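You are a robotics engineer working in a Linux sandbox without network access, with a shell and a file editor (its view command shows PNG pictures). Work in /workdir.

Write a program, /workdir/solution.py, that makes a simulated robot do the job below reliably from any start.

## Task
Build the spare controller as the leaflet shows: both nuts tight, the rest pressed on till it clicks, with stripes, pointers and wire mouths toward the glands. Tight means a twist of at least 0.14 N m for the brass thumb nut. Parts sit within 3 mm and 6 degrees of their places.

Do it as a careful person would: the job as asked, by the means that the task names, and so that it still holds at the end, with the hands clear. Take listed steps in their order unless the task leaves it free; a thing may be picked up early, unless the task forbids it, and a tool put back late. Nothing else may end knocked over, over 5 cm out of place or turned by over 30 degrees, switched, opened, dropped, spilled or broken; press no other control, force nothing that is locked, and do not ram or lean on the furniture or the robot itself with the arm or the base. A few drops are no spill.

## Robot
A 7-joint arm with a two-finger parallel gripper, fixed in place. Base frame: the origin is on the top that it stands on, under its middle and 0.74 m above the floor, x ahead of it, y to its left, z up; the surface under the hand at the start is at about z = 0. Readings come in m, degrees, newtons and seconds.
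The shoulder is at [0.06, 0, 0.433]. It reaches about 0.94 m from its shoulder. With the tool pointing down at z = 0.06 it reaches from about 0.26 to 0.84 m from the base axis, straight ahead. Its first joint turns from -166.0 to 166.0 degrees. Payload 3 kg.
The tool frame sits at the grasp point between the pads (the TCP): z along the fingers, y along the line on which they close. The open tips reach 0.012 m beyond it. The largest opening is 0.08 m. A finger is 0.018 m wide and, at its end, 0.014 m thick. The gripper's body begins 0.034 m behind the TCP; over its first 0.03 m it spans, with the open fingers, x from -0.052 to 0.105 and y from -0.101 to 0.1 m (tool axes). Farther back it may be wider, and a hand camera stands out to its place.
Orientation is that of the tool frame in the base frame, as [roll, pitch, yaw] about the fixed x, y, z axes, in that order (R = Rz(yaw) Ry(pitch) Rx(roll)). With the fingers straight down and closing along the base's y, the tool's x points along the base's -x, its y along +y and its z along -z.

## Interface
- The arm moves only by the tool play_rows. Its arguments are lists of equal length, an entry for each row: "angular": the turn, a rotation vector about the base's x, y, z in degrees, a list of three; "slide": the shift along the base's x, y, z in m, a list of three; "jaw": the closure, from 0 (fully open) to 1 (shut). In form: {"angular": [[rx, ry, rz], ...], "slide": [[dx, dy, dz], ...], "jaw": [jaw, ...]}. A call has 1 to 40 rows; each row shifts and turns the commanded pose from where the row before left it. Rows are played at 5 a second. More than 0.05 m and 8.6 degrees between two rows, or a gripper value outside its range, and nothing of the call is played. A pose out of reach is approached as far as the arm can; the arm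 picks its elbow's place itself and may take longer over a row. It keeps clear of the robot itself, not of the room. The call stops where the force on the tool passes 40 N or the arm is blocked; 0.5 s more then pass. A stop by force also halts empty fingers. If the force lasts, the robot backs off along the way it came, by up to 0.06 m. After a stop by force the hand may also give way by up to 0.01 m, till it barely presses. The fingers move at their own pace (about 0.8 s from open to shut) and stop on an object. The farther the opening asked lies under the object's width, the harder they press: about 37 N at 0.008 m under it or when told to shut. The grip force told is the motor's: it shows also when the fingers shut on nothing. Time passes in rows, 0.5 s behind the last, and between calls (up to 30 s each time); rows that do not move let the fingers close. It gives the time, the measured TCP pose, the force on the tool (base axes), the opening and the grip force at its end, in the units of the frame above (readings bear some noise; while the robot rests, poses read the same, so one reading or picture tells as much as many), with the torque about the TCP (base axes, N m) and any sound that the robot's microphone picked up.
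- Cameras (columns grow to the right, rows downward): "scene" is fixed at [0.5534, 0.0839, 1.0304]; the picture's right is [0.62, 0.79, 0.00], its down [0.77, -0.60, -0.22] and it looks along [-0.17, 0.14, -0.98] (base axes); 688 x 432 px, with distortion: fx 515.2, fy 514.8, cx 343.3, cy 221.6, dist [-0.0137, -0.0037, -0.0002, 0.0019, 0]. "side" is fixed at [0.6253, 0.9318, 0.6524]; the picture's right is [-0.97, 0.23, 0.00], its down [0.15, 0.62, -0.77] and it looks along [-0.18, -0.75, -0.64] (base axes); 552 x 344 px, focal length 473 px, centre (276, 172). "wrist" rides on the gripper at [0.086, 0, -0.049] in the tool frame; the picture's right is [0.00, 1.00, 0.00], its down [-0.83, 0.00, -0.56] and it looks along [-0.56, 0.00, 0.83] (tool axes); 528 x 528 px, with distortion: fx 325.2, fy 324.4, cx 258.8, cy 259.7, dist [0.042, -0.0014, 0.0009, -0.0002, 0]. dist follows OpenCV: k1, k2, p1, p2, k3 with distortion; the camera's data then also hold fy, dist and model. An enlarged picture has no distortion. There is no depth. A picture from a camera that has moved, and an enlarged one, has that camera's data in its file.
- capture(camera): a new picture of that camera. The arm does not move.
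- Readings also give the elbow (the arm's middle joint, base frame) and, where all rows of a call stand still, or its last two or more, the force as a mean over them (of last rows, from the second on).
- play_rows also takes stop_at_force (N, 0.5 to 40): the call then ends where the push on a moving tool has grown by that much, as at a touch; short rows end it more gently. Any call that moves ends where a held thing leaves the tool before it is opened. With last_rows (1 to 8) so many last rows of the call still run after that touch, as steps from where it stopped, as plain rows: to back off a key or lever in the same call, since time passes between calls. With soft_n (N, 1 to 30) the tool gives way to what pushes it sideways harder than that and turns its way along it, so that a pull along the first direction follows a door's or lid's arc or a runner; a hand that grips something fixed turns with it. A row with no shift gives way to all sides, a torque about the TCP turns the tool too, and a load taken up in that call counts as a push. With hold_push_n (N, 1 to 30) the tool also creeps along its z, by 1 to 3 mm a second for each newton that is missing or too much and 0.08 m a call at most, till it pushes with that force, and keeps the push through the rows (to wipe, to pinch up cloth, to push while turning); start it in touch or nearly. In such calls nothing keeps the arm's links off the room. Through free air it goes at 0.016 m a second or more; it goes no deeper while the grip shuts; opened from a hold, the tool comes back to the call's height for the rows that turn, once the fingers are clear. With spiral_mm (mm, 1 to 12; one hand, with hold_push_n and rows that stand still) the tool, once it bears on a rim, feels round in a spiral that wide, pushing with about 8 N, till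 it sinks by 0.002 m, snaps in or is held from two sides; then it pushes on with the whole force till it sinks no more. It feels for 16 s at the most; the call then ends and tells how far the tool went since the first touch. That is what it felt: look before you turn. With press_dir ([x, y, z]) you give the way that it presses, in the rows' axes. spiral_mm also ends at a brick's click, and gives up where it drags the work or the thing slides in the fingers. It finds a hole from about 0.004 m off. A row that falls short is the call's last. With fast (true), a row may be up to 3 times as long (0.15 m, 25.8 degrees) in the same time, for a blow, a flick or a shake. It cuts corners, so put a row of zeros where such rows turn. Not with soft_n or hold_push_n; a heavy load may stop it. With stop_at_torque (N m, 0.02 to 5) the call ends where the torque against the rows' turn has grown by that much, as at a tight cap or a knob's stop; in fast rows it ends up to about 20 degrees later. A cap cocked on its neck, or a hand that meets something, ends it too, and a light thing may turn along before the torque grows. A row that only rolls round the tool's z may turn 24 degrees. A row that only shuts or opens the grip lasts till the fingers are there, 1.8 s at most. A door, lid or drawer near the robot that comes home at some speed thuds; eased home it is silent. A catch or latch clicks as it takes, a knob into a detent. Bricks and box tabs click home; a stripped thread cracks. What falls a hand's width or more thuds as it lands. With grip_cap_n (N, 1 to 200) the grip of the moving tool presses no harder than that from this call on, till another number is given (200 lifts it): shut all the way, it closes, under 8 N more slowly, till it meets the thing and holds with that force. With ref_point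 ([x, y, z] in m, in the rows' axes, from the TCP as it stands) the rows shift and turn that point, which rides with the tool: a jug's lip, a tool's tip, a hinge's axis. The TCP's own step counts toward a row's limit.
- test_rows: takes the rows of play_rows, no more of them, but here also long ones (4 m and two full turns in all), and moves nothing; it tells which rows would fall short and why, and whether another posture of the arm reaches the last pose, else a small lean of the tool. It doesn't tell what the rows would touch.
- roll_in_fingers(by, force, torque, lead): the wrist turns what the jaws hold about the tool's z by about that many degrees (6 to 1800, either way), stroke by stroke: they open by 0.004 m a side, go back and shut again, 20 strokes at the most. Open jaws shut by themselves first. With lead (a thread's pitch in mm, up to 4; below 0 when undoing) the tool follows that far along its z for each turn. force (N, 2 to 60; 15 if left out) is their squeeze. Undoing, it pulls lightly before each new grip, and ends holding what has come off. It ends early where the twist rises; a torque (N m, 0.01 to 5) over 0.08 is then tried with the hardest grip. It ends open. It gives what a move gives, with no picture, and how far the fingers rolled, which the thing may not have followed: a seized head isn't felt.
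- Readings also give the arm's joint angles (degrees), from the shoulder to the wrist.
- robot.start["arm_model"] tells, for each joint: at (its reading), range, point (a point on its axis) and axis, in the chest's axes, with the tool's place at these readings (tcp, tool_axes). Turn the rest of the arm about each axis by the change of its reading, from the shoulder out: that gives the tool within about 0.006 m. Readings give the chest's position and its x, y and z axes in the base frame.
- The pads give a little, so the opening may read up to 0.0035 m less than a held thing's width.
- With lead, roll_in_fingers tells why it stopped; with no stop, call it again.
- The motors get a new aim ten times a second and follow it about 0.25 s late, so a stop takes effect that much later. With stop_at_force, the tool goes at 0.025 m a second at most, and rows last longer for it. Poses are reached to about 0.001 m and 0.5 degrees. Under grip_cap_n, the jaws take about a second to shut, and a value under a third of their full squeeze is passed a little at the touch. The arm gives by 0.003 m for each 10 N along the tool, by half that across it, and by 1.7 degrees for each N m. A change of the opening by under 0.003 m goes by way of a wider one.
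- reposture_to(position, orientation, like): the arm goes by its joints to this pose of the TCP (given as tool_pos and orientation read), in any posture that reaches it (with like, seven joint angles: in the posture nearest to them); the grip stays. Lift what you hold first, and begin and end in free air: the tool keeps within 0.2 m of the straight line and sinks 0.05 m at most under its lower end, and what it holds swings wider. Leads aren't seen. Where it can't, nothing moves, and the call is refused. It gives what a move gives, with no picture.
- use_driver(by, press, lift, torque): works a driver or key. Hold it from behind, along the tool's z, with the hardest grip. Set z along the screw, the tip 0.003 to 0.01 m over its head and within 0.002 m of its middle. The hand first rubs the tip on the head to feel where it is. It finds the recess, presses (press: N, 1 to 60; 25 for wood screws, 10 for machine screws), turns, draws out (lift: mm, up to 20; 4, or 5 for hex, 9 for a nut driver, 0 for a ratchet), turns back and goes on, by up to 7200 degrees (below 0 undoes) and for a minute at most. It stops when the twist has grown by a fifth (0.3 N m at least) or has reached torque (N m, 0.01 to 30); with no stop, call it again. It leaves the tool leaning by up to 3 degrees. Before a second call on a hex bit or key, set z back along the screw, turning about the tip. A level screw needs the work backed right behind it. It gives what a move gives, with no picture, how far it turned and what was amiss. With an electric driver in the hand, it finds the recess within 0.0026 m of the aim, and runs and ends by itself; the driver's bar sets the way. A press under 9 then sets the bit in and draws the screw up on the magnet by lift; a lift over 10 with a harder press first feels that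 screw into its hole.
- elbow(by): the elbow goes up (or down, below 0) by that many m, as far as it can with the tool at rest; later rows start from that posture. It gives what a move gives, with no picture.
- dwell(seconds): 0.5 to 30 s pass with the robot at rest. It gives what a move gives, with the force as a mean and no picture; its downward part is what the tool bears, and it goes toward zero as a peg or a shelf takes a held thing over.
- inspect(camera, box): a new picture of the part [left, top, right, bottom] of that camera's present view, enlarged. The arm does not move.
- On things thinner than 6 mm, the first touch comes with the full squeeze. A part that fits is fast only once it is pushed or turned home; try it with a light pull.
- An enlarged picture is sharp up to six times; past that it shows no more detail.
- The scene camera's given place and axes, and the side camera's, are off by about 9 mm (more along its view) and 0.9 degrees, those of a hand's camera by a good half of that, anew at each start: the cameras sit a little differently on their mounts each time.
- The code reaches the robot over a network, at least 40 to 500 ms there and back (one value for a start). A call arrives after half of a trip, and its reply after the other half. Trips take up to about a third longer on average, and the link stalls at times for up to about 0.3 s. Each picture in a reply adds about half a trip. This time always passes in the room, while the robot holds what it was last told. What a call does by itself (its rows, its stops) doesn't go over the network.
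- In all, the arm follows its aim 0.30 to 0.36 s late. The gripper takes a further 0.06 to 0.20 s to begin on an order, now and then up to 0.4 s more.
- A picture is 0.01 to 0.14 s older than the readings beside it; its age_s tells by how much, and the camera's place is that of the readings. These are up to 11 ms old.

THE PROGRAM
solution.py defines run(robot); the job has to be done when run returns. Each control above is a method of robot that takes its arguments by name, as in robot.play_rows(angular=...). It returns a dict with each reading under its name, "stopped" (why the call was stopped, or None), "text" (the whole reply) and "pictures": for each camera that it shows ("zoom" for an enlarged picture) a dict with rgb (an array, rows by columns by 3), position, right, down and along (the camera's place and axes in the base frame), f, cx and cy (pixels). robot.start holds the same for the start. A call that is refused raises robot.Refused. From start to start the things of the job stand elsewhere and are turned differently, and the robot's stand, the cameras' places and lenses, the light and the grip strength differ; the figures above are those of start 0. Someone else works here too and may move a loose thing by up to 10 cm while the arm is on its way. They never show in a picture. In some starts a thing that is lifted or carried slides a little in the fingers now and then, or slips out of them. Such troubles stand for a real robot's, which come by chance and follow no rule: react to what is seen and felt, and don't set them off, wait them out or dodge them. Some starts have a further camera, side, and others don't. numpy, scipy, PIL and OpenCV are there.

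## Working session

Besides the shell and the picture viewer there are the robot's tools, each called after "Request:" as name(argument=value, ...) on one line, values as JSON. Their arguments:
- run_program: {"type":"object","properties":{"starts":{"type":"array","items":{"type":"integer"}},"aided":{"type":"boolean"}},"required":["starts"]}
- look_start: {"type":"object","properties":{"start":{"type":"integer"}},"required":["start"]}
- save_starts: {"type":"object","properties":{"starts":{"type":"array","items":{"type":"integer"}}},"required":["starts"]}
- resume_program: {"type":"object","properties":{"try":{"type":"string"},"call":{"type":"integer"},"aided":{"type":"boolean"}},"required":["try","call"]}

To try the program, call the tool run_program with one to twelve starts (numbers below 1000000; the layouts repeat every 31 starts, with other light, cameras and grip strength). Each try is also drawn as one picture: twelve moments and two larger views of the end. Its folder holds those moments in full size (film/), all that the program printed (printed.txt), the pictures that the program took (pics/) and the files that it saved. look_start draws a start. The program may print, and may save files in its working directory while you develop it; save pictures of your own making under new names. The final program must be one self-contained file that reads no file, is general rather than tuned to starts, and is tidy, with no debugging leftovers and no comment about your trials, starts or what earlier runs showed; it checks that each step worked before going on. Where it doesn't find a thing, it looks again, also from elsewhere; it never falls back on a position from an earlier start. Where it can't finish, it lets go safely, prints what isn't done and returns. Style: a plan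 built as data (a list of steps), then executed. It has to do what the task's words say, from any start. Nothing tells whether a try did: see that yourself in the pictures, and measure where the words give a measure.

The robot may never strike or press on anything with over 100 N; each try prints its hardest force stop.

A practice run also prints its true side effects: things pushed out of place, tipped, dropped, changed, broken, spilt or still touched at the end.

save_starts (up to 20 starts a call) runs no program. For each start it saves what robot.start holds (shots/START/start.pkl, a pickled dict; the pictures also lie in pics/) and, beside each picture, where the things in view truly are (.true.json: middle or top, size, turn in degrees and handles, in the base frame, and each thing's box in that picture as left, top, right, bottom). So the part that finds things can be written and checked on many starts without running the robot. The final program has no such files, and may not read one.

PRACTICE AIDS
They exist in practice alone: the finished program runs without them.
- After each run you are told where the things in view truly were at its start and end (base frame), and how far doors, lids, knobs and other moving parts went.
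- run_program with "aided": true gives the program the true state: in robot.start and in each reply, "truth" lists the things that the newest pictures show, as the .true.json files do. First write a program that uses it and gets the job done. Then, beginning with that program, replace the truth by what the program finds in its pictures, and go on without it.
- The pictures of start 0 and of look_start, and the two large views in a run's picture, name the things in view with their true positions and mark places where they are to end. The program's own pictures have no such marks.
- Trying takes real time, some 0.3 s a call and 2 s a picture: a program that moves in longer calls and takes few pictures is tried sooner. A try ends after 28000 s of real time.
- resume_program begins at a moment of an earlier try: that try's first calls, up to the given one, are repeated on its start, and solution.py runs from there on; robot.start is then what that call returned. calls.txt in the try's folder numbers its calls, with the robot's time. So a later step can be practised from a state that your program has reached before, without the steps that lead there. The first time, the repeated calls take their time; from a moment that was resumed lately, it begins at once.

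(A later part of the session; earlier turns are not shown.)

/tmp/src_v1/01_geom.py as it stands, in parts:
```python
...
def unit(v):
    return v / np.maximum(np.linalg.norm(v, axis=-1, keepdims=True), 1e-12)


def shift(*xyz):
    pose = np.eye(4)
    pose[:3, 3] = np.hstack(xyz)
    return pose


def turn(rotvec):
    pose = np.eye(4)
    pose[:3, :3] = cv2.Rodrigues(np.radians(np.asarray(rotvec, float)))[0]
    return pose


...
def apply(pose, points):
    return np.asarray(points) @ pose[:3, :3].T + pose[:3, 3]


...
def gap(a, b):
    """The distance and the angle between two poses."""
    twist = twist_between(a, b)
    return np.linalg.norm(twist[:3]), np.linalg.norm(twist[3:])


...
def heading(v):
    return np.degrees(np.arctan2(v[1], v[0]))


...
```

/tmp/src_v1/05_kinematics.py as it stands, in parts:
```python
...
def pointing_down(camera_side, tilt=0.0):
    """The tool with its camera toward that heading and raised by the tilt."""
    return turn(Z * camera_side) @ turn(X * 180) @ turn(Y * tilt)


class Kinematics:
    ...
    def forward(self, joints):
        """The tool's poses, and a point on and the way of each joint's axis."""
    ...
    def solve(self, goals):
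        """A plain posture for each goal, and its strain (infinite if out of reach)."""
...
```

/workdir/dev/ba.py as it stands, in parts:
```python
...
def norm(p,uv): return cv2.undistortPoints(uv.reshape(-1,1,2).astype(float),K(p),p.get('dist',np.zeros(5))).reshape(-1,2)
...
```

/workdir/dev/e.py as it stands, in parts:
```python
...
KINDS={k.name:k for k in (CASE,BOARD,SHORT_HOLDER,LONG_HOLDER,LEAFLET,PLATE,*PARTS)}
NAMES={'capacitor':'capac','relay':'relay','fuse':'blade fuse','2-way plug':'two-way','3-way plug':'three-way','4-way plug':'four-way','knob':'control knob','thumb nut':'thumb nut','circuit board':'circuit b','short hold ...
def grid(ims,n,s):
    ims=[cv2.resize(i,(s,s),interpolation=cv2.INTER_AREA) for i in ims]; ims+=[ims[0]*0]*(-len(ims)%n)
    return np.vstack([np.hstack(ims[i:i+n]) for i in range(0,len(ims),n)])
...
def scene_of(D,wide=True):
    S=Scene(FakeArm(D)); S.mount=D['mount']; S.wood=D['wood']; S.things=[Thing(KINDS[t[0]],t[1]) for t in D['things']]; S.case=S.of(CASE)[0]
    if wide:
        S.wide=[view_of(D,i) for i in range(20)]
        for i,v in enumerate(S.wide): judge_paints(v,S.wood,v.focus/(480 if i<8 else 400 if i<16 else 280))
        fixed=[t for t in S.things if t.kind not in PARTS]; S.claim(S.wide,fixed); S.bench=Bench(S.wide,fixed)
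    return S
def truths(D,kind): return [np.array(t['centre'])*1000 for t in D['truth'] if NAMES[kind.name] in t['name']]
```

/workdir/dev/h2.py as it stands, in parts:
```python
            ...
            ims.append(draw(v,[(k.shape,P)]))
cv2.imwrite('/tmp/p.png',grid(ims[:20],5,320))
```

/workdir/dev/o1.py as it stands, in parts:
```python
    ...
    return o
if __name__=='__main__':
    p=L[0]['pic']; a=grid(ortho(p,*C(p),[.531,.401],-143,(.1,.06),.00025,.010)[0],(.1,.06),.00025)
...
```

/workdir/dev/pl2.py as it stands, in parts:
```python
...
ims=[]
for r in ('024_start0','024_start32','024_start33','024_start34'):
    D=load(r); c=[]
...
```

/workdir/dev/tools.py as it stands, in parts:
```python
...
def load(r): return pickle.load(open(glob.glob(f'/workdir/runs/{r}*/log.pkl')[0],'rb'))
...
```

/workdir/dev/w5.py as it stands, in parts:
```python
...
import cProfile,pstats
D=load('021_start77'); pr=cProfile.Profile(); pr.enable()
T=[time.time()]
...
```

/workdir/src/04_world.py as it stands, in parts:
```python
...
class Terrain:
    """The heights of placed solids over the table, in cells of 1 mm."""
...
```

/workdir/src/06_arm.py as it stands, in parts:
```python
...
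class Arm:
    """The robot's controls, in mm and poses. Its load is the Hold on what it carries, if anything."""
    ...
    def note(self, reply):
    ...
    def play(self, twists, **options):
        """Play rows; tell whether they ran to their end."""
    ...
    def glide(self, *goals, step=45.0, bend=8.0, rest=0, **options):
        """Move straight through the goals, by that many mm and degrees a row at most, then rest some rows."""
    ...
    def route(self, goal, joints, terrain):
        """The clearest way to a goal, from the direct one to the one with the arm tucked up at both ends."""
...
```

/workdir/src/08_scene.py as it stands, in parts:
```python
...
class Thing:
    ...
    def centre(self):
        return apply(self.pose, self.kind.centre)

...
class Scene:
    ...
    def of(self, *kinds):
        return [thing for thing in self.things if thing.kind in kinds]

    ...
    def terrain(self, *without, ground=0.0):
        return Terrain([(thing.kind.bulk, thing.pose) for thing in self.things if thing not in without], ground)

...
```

```bash
cd /workdir/dev; export OMP_NUM_THREADS=1; cat > g2.py <<'E'
from e import *
CASES=[('024_start32','capacitor',256),('024_start33','fuse',292),('024_start34','capacitor',565),('024_start34','relay',805),('021_start75','capacitor',648),('021_start75','fuse',553),('021_start75','knob',333),('021_start76','fuse',842),('021_start77','knob',351),('021_start81','4-way plug',804),('021_start86','capacitor',551),('021_start76','circuit board',242)]
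if __name__=='__main__':
  ims=[]
  for r,n,rad in CASES:
    D=load(r); S=scene_of(D,False); t=min(S.of(KINDS[n]),key=lambda t:abs(np.hypot(*t.centre[:2])-rad))
    H=S.terrain().heights; c=(t.centre[:2]-Terrain.CORNER).astype(int); R=110
    h=H[c[1]-R:c[1]+R,c[0]-R:c[0]+R]; im=cv2.applyColorMap(np.uint8(np.clip(np.sqrt(h/120),0,1)*255),cv2.COLORMAP_TURBO); im=cv2.resize(im,None,fx=2,fy=2,interpolation=cv2.INTER_NEAREST)
    o=np.array([2*R,2*R]); cv2.line(im,tuple(o),tuple((o-50*t.pose[:2,2]).astype(int)),(255,255,255),1); cv2.arrowedLine(im,tuple(o),tuple((o-120*unit(t.centre[:2])).astype(int)),(0,255,255),1)
    im=im[::-1].copy(); tr=truths(D,t.kind); e=min([np.linalg.norm(x-apply(t.pose,t.kind.shape.middle)) for x in tr],default=-1)
    cv2.putText(im,f"{r[4:]} {n} r{rad} err{e:.0f}",(4,16),0,.55,(255,255,255),1); ims.append(im)
  cv2.imwrite('/tmp/p.png',grid(ims,4,440))
E
python3 g2.py
```

```text
(no output)
```

View /tmp/p.png

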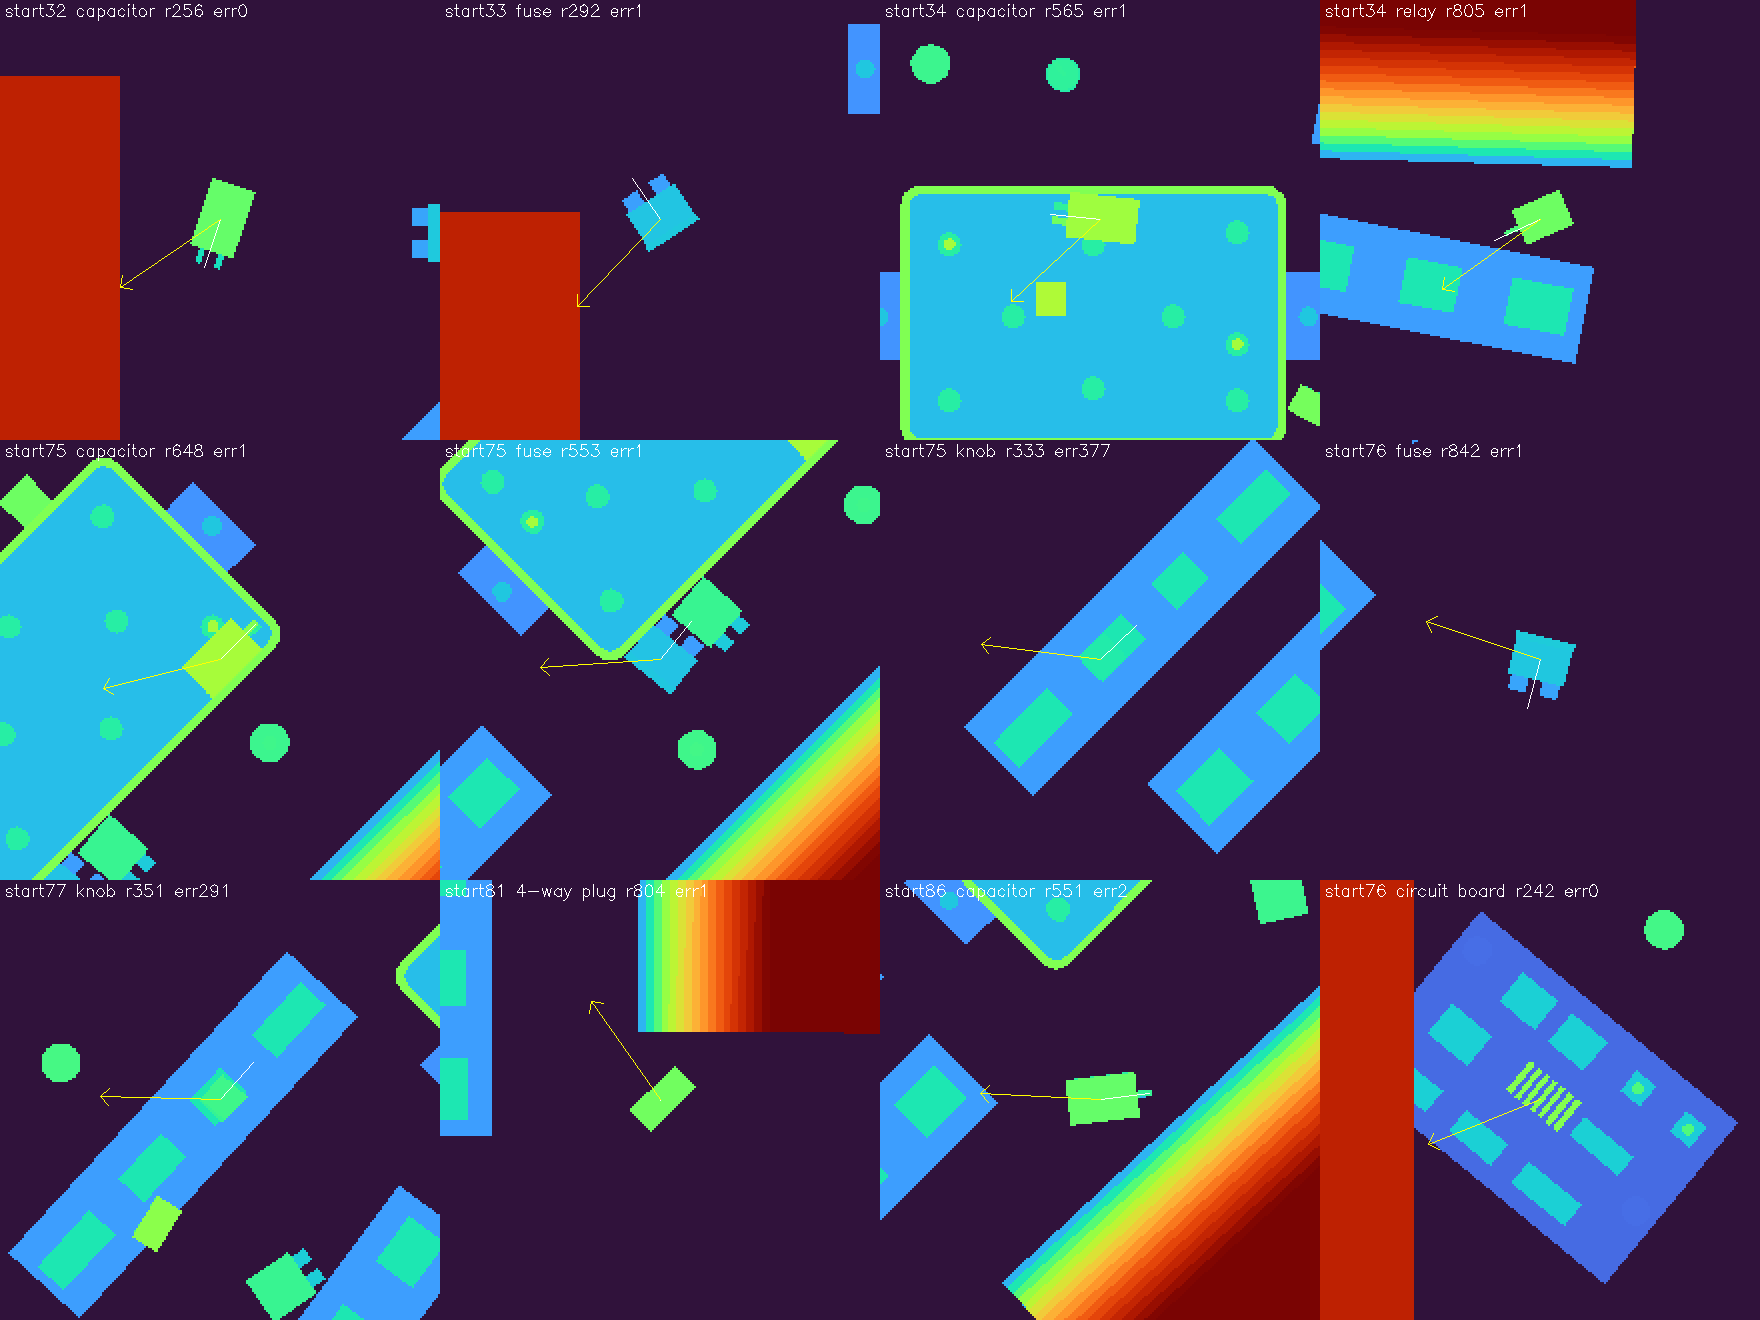

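```bash
cd /workdir; ls shots/14 shots/14/pics shots/19/pics; python3 - <<'E'
import cv2,numpy as np,glob
ims=[]
for n in (14,19,1,2):
    for c in ('scene','side'):
        f=glob.glob(f'shots/{n}/pics/*{c}.png')
        if f: ims.append(cv2.resize(cv2.imread(f[0]),(860,540)))
ims+=[ims[0]*0]*(len(ims)%2)
cv2.imwrite('/tmp/p.png',np.vstack([np.hstack(ims[i:i+2]) for i in range(0,min(6,len(ims)),2)]))
E
```

```text
shots/14:
pics
start.pkl

shots/14/pics:
000_scene.json
000_scene.png
000_scene.true.json
000_side.json
000_side.png
000_side.true.json
000_wrist.json
000_wrist.png
000_wrist.true.json

shots/19/pics:
000_scene.json
000_scene.png
000_scene.true.json
000_side.json
000_side.png
000_side.true.json
000_wrist.json
000_wrist.png
000_wrist.true.json
```

View /tmp/p.png

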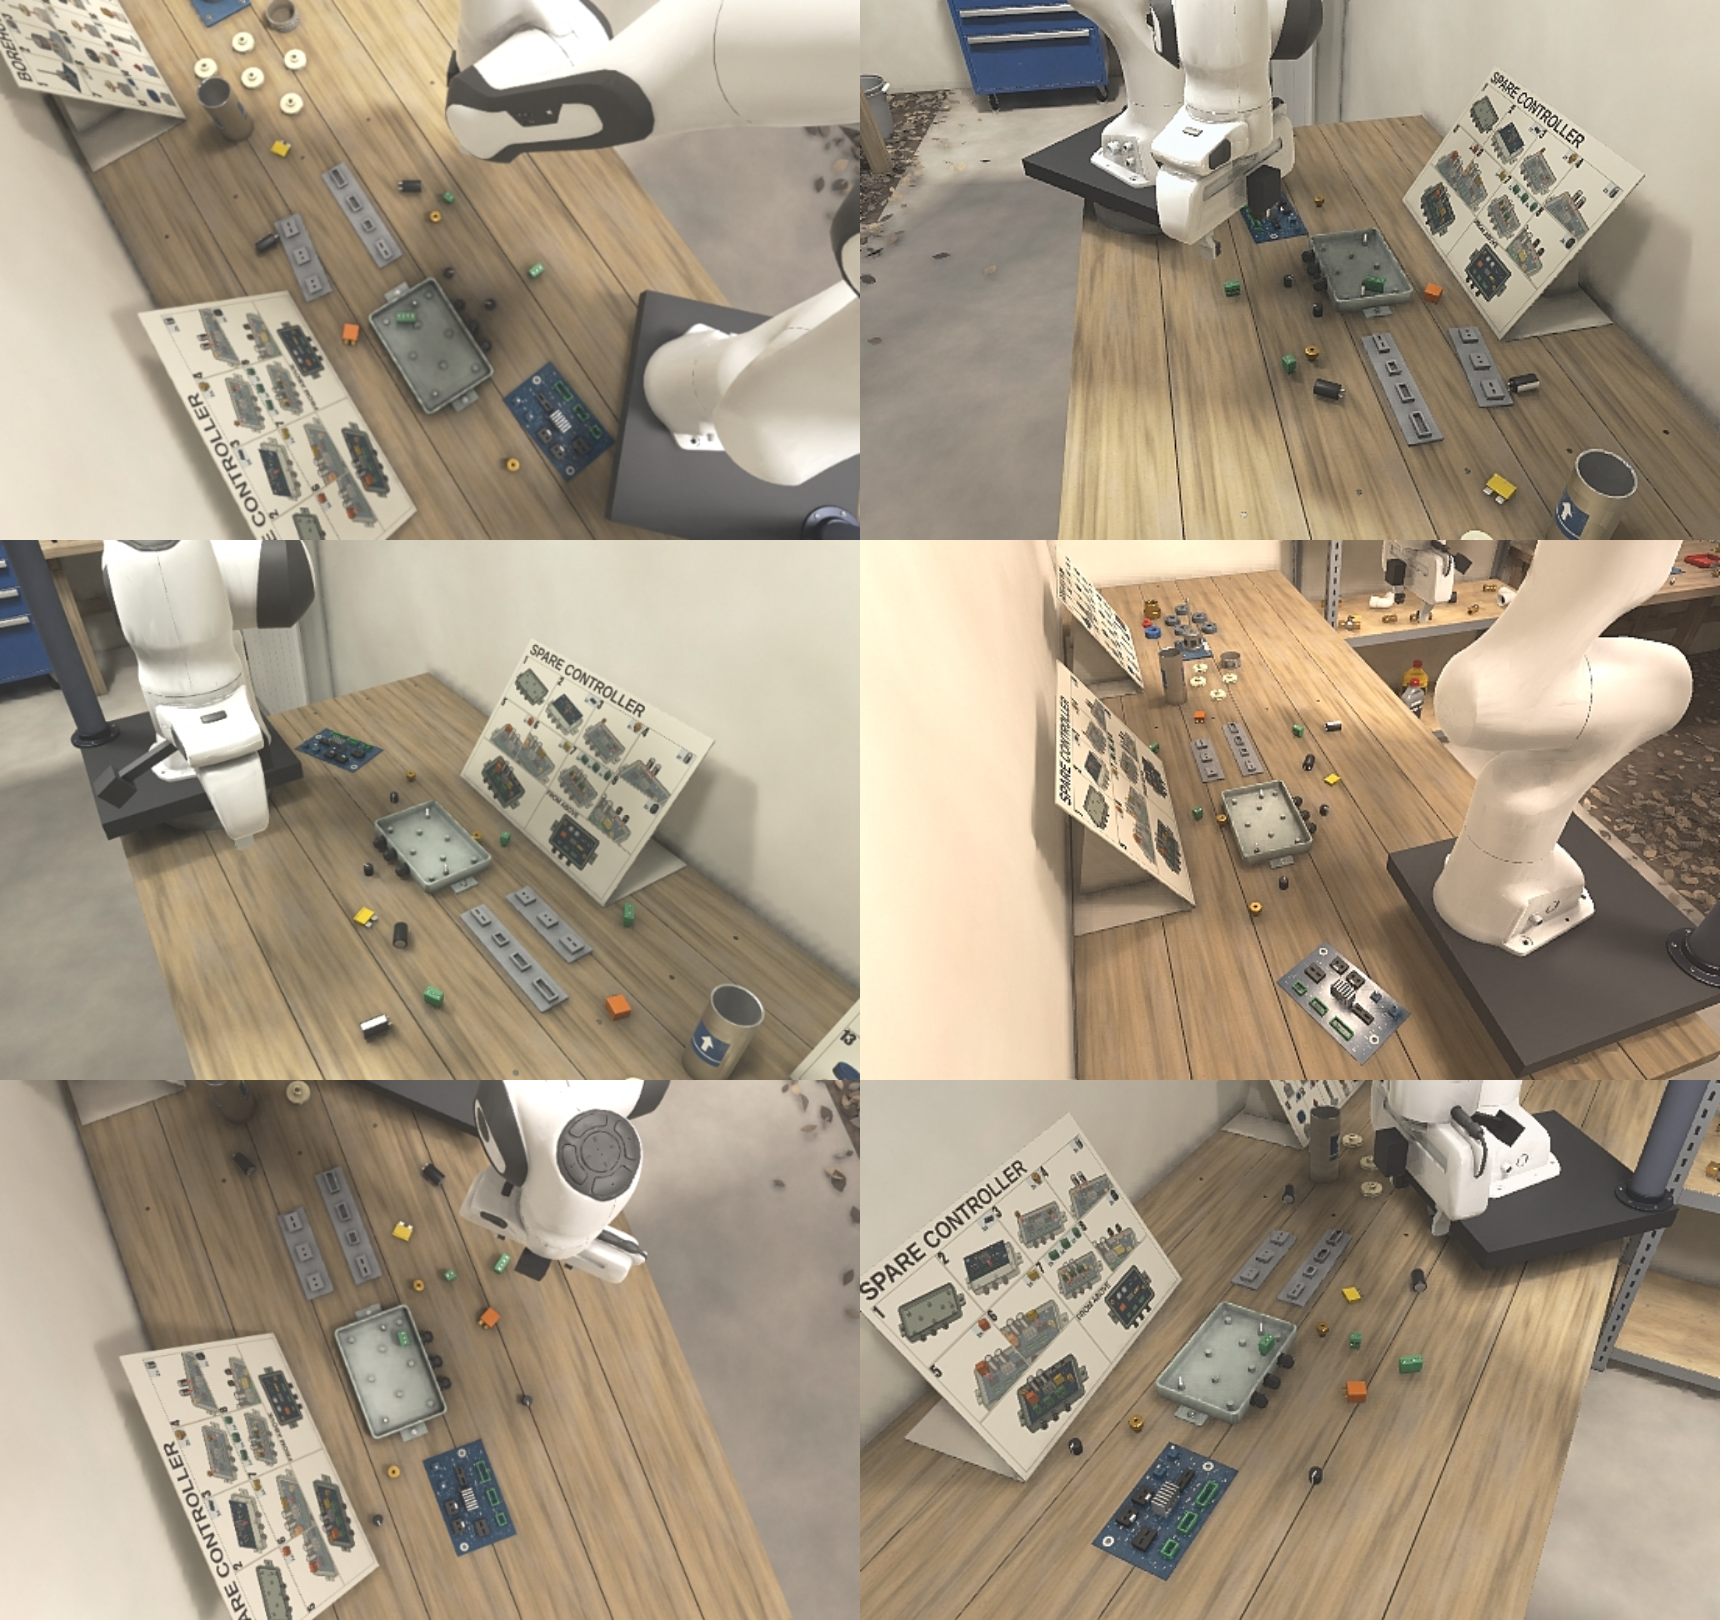

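```bash
cd /workdir; cat > /tmp/x.py <<'E'

import time
np.set_printoptions(precision=1,suppress=True,linewidth=200)
def run(robot):
    A=Arm(robot); K=A.kinematics; rng=np.random.default_rng(int(robot.start['tool_pos'][0]*1e4)); T=Terrain([],150.)
    def rep(G,J):
        t=A.reply['t']; j0=A.joints; P=K.forward(np.linspace(j0,J,40))[0][:,:3,3]; d=unit(P[-1]-P[0]); dev=np.linalg.norm(np.cross(P-P[0],d),axis=1).max() if np.linalg.norm(P[-1]-P[0])>5 else np.linalg.norm(P-P[0],axis=1).max(); sink=min(P[0,2],P[-1,2])-P[:,2].min()
        try:
            r=A.note(robot.reposture_to(position=(G[:3,3]/1000).tolist(),orientation=Rotation.from_matrix(G[:3,:3]).as_euler('xyz',degrees=True).tolist(),like=J.tolist())); A.aim=A.pose
            print(f"  rep {r['t']-t:.1f}s dj {J-j0} dev {dev:.0f} sink {sink:.0f} -> jerr {A.joints-J} err {np.array(gap(A.pose,G))}",r['stopped'],[l for l in r['text'].split('\n')[11:] if not l.startswith(('mean','stops'))])
        except robot.Refused as e: print(f"  REFUSED dj {J-j0} dev {dev:.0f} sink {sink:.0f}",e)
    def goal(b=None):
        while True:
            bb=rng.uniform(-50,50) if b is None else b
            G=turn(Z*bb)@shift(rng.uniform(350,500),0,rng.uniform(330,400))@pointing_down(rng.uniform(0,360),rng.choice([-20,0,20])); J,s=K.solve([G])
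            if s[0]<1: return G,J[0]
    for b in (None,None,None,-55,55,None):
        rep(*goal(b))
    for b in (-55,55,-55,None,None,None,None):
        G,J=goal(b); t=A.reply['t']; R=A.route(G,J,T); A.glide(*R,rest=2); print(f"rows {len(R)} {A.reply['t']-t:.1f}s plain {J} drift {A.joints-J}",A.reply['stopped'],'out of' in A.reply['text'])
        if np.abs(A.joints-J).max()>20: rep(G,J)
    G=shift(480,0,400)@pointing_down(0); J=K.solve([G])[0][0]; J[6]=-195; G=K.forward(J[None])[0][0]; G=shift(G[:3,3])@pointing_down(heading(G[:3,0])); rep(G,J); A.aim=G
    for opt in ({},dict(stop_at_torque=.08),dict(stop_at_torque=.08,hold_push_n=3)):
        for s in (-1,1):
            t=A.reply['t']
            try: A.play(np.tile([0,0,0,0,0,23.5*s],(12,1)),**(opt if s<0 else {}))
            except robot.Refused as e: print('REFUSED',e); break
            print(opt,s,f"{A.reply['t']-t:.1f}s",A.joints,A.pose[:3,3],A.reply['ft_torque'],A.reply['text'].split('\n')[11:])
E
./mk /tmp/x.py
```

```text
(no output)
```

Request:
run_program(starts=[0,33])

```text
start 0: the program ran to its end; ended at 108 s after 25 calls; force stops 0; side effects: none; picture: runs/025_start0/film.png
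truly, at the start (base frame, m): circuit board middle [0.531, 0.401, 0.013], turned -143.0 degrees; capacitor middle [0.373, -0.146, 0.011], turned 50.0 degrees; capacitor middle [0.348, 0.112, 0.011], turned 8.0 degrees; relay middle [0.405, 0.19, 0.009], turned -177.0 degrees; blade fuse middle [0.279, 0.218, 0.004], turned 96.0 degrees; two-way terminal plug middle [0.251, 0.062, 0.012], turned 76.0 degrees; three-way terminal plug middle [0.554, 0.211, 0.02], turned 6.0 degrees; four-way terminal plug middle [0.457, -0.082, 0.012], turned 66.0 degrees; control knob middle [0.421, 0.335, 0.009], turned -123.0 degrees; control knob middle [0.652, 0.17, 0.009], turned 37.0 degrees; brass thumb nut middle [0.445, 0.286, 0.01], turned 143.0 degrees; brass thumb nut middle [0.708, 0.276, 0.01], turned -28.0 degrees; leaflet middle [0.711, 0.016, 0.133], turned -134.0 degrees; long parts holder middle [0.35, 0.046, 0.007], turned -135.0 degrees; short parts holder middle [0.424, 0.0, 0.007], turned -135.0 degrees
truly, at the end (base frame, m): circuit board middle [0.531, 0.401, 0.013], turned -143.0 degrees; capacitor middle [0.373, -0.146, 0.011], turned 50.0 degrees; capacitor middle [0.348, 0.112, 0.011], turned 8.0 degrees; relay middle [0.405, 0.19, 0.009], turned -177.0 degrees; blade fuse middle [0.279, 0.218, 0.004], turned 96.0 degrees; two-way terminal plug middle [0.251, 0.062, 0.012], turned 76.0 degrees; three-way terminal plug middle [0.554, 0.211, 0.02], turned 6.0 degrees; four-way terminal plug middle [0.457, -0.082, 0.012], turned 66.0 degrees; control knob middle [0.421, 0.335, 0.009], turned -123.0 degrees; control knob middle [0.652, 0.17, 0.009], turned 37.0 degrees; brass thumb nut middle [0.445, 0.286, 0.01], turned 143.0 degrees; brass thumb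 nut middle [0.708, 0.276, 0.01], turned -28.0 degrees; leaflet middle [0.711, 0.016, 0.133], turned -134.0 degrees; short parts holder middle [0.424, 0.0, 0.007], turned -135.0 degrees; long parts holder middle [0.35, 0.046, 0.007], turned -135.0 degrees
.9 -11.9] drift [-63.3  -3.6  61.5   0.    5.1   0.1  -5. ] None False
  rep 2.7s dj [ 63.3   3.6 -61.5  -0.   -5.1  -0.1   5. ] dev 8 sink 0 -> jerr [-11.   -0.2  10.8   0.2   0.6  -0.3  -0.6] err [0.2 0.2] None []
rows 31 7.4s plain [-62.4 -26.    0.  153.3  -0.   52.8  17.8] drift [ 39.6  -6.4 -38.9  -1.5 -23.5   4.2  18.8] None False
  rep 2.1s dj [-39.6   6.4  38.9   1.5  23.5  -4.2 -18.8] dev 12 sink 0 -> jerr [ 1.3 -0.2 -1.4  0.1 -0.6 -0.3  0.4] err [0.5 0.3] None []
rows 36 8.4s plain [ 43.1 -21.4   0.9 156.8 -23.5  53.4 -56.7] drift [-30.9  -4.2  32.2   0.9  15.8  -3.6 -12.1] None False
  rep 1.9s dj [ 30.9   4.2 -32.2  -0.9 -15.8   3.6  12.1] dev 6 sink 0 -> jerr [ 0.4 -0.1 -0.5  0.  -0.1  0.   0.2] err [0.3 0.1] None []
rows 47 11.4s plain [-56.8 -11.5  -0.5 139.5  23.2  58.2  65.8] drift [ 37.6  -3.4 -36.4   0.7  -9.8  -2.6   7.5] None False
  rep 2.0s dj [-37.6   3.4  36.4  -0.7   9.8   2.6  -7.5] dev 6 sink 0 -> jerr [ 2.  -0.2 -1.9  0.2 -0.6 -0.5  0.5] err [0.5 0.4] None []
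rows 6 2.5s plain [-48.1 -29.6   0.  159.9  -0.   49.7  63.3] drift [-4.9  0.3  5.2 -0.4  3.3  0.5 -2.4] None False
rows 5 2.2s plain [-34.3 -32.6  -1.  161.2  20.5  61.   55.7] drift [-4.8  0.8  4.9 -0.6  2.9  1.2 -2.3] None False
  rep 6.9s dj [  39.1   11.8   -3.9  -15.8  -23.4   -7.  -248.4] dev 14 sink 0 -> jerr [ 3.7 -0.1 -3.7  0.  -1.2  0.1  0.8] err [0.7 0.3] None []
{} -1 3.1s [-42.8 -26.4  40.9 144.   19.8  58.2  71.4] [480.5  -0.1 400.4] [0.02, -0.04, 0.05] ['chest axes: [[1.0, 0.0, 0.0], [0.0, 1.0, 0.0], [0.0, 0.0, 1.0]]']
{} 1 3.2s [   2.1  -19.9   -2.   144.8   -1.    55.1 -194.4] [480.5  -0.3 399.1] [-0.02, -0.01, 0.01] ['chest axes: [[1.0, 0.0, 0.0], [0.0, 1.0, 0.0], [0.0, 0.0, 1.0]]']
{'stop_at_torque': 0.08} -1 3.2s [-41.7 -26.1  39.9 144.2  19.5  57.9  71.7] [480.   -0.1 400. ] [0.0, 0.0, -0.02] ['chest axes: [[1.0, 0.0, 0.0], [0.0, 1.0, 0.0], [0.0, 0.0, 1.0]]']
{'stop_at_torque': 0.08} 1 3.1s [   2.   -20.    -2.   144.9   -0.8   55.  -194.6] [480.1  -0.  399.5] [-0.01, -0.01, 0.02] ['chest axes: [[1.0, 0.0, 0.0], [0.0, 1.0, 0.0], [0.0, 0.0, 1.0]]']
{'stop_at_torque': 0.08, 'hold_push_n': 3} -1 4.3s [-34.9 -21.9  34.2 146.1  15.   53.1  75.3] [480.4  -0.9 378.7] [0.02, -0.02, 0.0] ['chest axes: [[1.0, 0.0, 0.0], [0.0, 1.0, 0.0], [0.0, 0.0, 1.0]]']
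{'stop_at_torque': 0.08, 'hold_push_n': 3} 1 3.1s [   6.2  -18.3   -6.1  146.5   -2.6   51.7 -193.1] [480.1  -0.2 378.9] [0.0, 0.05, -0.02] ['chest axes: [[1.0, 0.0, 0.0], [0.0, 1.0, 0.0], [0.0, 0.0, 1.0]]']

start 33: the program ran to its end; ended at 110 s after 25 calls; force stops 0; side effects: none; picture: runs/025_start33/film.png
truly, at the start (base frame, m): circuit board middle [0.477, 0.136, 0.013], turned -177.0 degrees; capacitor middle [0.464, 0.3, 0.019], turned -158.0 degrees; capacitor middle [0.776, 0.137, 0.011], turned 98.0 degrees; relay middle [0.595, 0.08, 0.009], turned -1.0 degrees; blade fuse middle [0.199, 0.214, 0.004], turned 33.0 degrees; two-way terminal plug middle [0.676, 0.464, 0.012], turned -169.0 degrees; three-way terminal plug middle [0.607, 0.218, 0.007], turned -6.0 degrees; four-way terminal plug middle [0.64, 0.199, 0.012], turned -36.0 degrees; control knob middle [0.266, 0.339, 0.009], turned -48.0 degrees; control knob middle [0.215, 0.382, 0.009], turned 173.0 degrees; brass thumb nut middle [0.533, 0.262, 0.01], turned 29.0 degrees; brass thumb nut middle [0.515, 0.387, 0.01], turned -8.0 degrees; leaflet middle [0.431, 0.526, 0.133], turned -2.0 degrees
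truly, at the end (base frame, m): circuit board middle [0.477, 0.136, 0.013], turned -177.0 degrees; capacitor middle [0.464, 0.3, 0.019], turned -158.0 degrees; capacitor middle [0.776, 0.137, 0.011], turned 98.0 degrees; relay middle [0.595, 0.08, 0.009], turned -1.0 degrees; blade fuse middle [0.199, 0.214, 0.004], turned 33.0 degrees; two-way terminal plug middle [0.676, 0.464, 0.012], turned -169.0 degrees; three-way terminal plug middle [0.607, 0.218, 0.007], turned -6.0 degrees; four-way terminal plug middle [0.64, 0.199, 0.012], turned -36.0 degrees; control knob middle [0.266, 0.339, 0.009], turned -48.0 degrees; control knob middle [0.215, 0.382, 0.009], turned 173.0 degrees; brass thumb nut middle [0.533, 0.262, 0.01], turned 29.0 degrees; brass thumb nut middle [0.515, 0.387, 0.01], turned -8.0 degrees
.8 -119.9] drift [ 46.7  -4.  -45.6   0.3  -9.9  -2.3   7.7] None False
  rep 2.3s dj [-46.7   4.   45.6  -0.3   9.9   2.3  -7.7] dev 8 sink 0 -> jerr [ 2.9 -0.1 -2.9  0.  -0.4 -0.2  0.1] err [0.3 0.2] None []
rows 33 7.9s plain [  63.5  -37.5    0.   159.2   -0.    58.4 -156.6] drift [-42.7 -11.2  40.8  -2.1  32.    8.8 -26.4] None False
  rep 2.3s dj [ 42.7  11.2 -40.8   2.1 -32.   -8.8  26.4] dev 17 sink 0 -> jerr [ 0.6  0.1 -0.6 -0.2 -0.5  0.   0.5] err [0.3 0.2] None []
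rows 67 15.6s plain [-61.6 -13.6   0.  147.9  -0.   45.7  86.6] drift [ 11.6  -0.3 -11.8  -0.2  -3.7   0.3   2.7] None False
rows 15 4.4s plain [-40.2 -29.8   1.5 162.7 -19.4  31.7  48.5] drift [ 4.4 -0.3 -4.9 -0.4 -3.9  1.3  2.5] None False
rows 39 10.0s plain [  32.2  -21.9   -0.9  155.5   23.7   54.  -119.8] drift [ 20.6  -2.  -20.8   0.8 -10.   -2.9   8. ] None False
  rep 1.6s dj [-20.6   2.   20.8  -0.8  10.    2.9  -8. ] dev 2 sink 0 -> jerr [ 0.5 -0.1 -0.4  0.   0.1 -0.1 -0. ] err [0.7 0.3] None []
rows 27 6.8s plain [-41.5 -30.8   0.  154.5  -0.   56.4 -31.9] drift [ 11.2  -0.3 -11.   -0.5  -6.8   0.9   5.6] None False
rows 12 3.7s plain [  6.4  -8.9  -0.2 139.4  13.3  66.1  30.8] drift [-16.   -0.1  15.5  -0.5   2.3   0.9  -2.4] None False
  rep 6.3s dj [   9.6  -11.   -15.3    5.9  -15.6  -11.8 -223.4] dev 3 sink 0 -> jerr [ 3.4  0.1 -3.3 -0.1 -1.5  0.2  1.3] err [0.2 0.2] None []
{} -1 3.2s [-42.8 -26.6  41.  144.1  20.1  58.1  71.5] [480.    0.5 400.5] [0.03, -0.02, -0.03] ['chest axes: [[1.0, 0.0, 0.0], [0.0, 1.0, 0.0], [0.0, 0.0, 1.0]]']
{} 1 3.3s [   3.8  -20.1   -3.7  144.9   -1.5   55.  -194.2] [479.6   0.4 399.4] [-0.01, 0.01, -0.02] ['chest axes: [[1.0, 0.0, 0.0], [0.0, 1.0, 0.0], [0.0, 0.0, 1.0]]']
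{'stop_at_torque': 0.08} -1 3.3s [-42.5 -26.4  40.7 144.2  19.8  58.   71.5] [479.8  -0.  399.8] [-0.02, 0.0, 0.04] ['chest axes: [[1.0, 0.0, 0.0], [0.0, 1.0, 0.0], [0.0, 0.0, 1.0]]']
{'stop_at_torque': 0.08} 1 3.3s [   3.8  -20.2   -3.6  144.7   -1.6   55.3 -193.8] [480.2   0.3 401.3] [0.02, 0.01, 0.0] ['chest axes: [[1.0, 0.0, 0.0], [0.0, 1.0, 0.0], [0.0, 0.0, 1.0]]']
{'stop_at_torque': 0.08, 'hold_push_n': 3} -1 4.3s [-33.2 -21.5  32.7 146.   14.1  53.3  76.3] [480.5  -0.1 380. ] [0.02, 0.0, 0.01] ['chest axes: [[1.0, 0.0, 0.0], [0.0, 1.0, 0.0], [0.0, 0.0, 1.0]]']
{'stop_at_torque': 0.08, 'hold_push_n': 3} 1 3.3s [   7.3  -18.5   -7.2  146.4   -3.    51.8 -192.9] [480.5   0.2 380.2] [0.01, 0.0, 0.01] ['chest axes: [[1.0, 0.0, 0.0], [0.0, 1.0, 0.0], [0.0, 0.0, 1.0]]']
```

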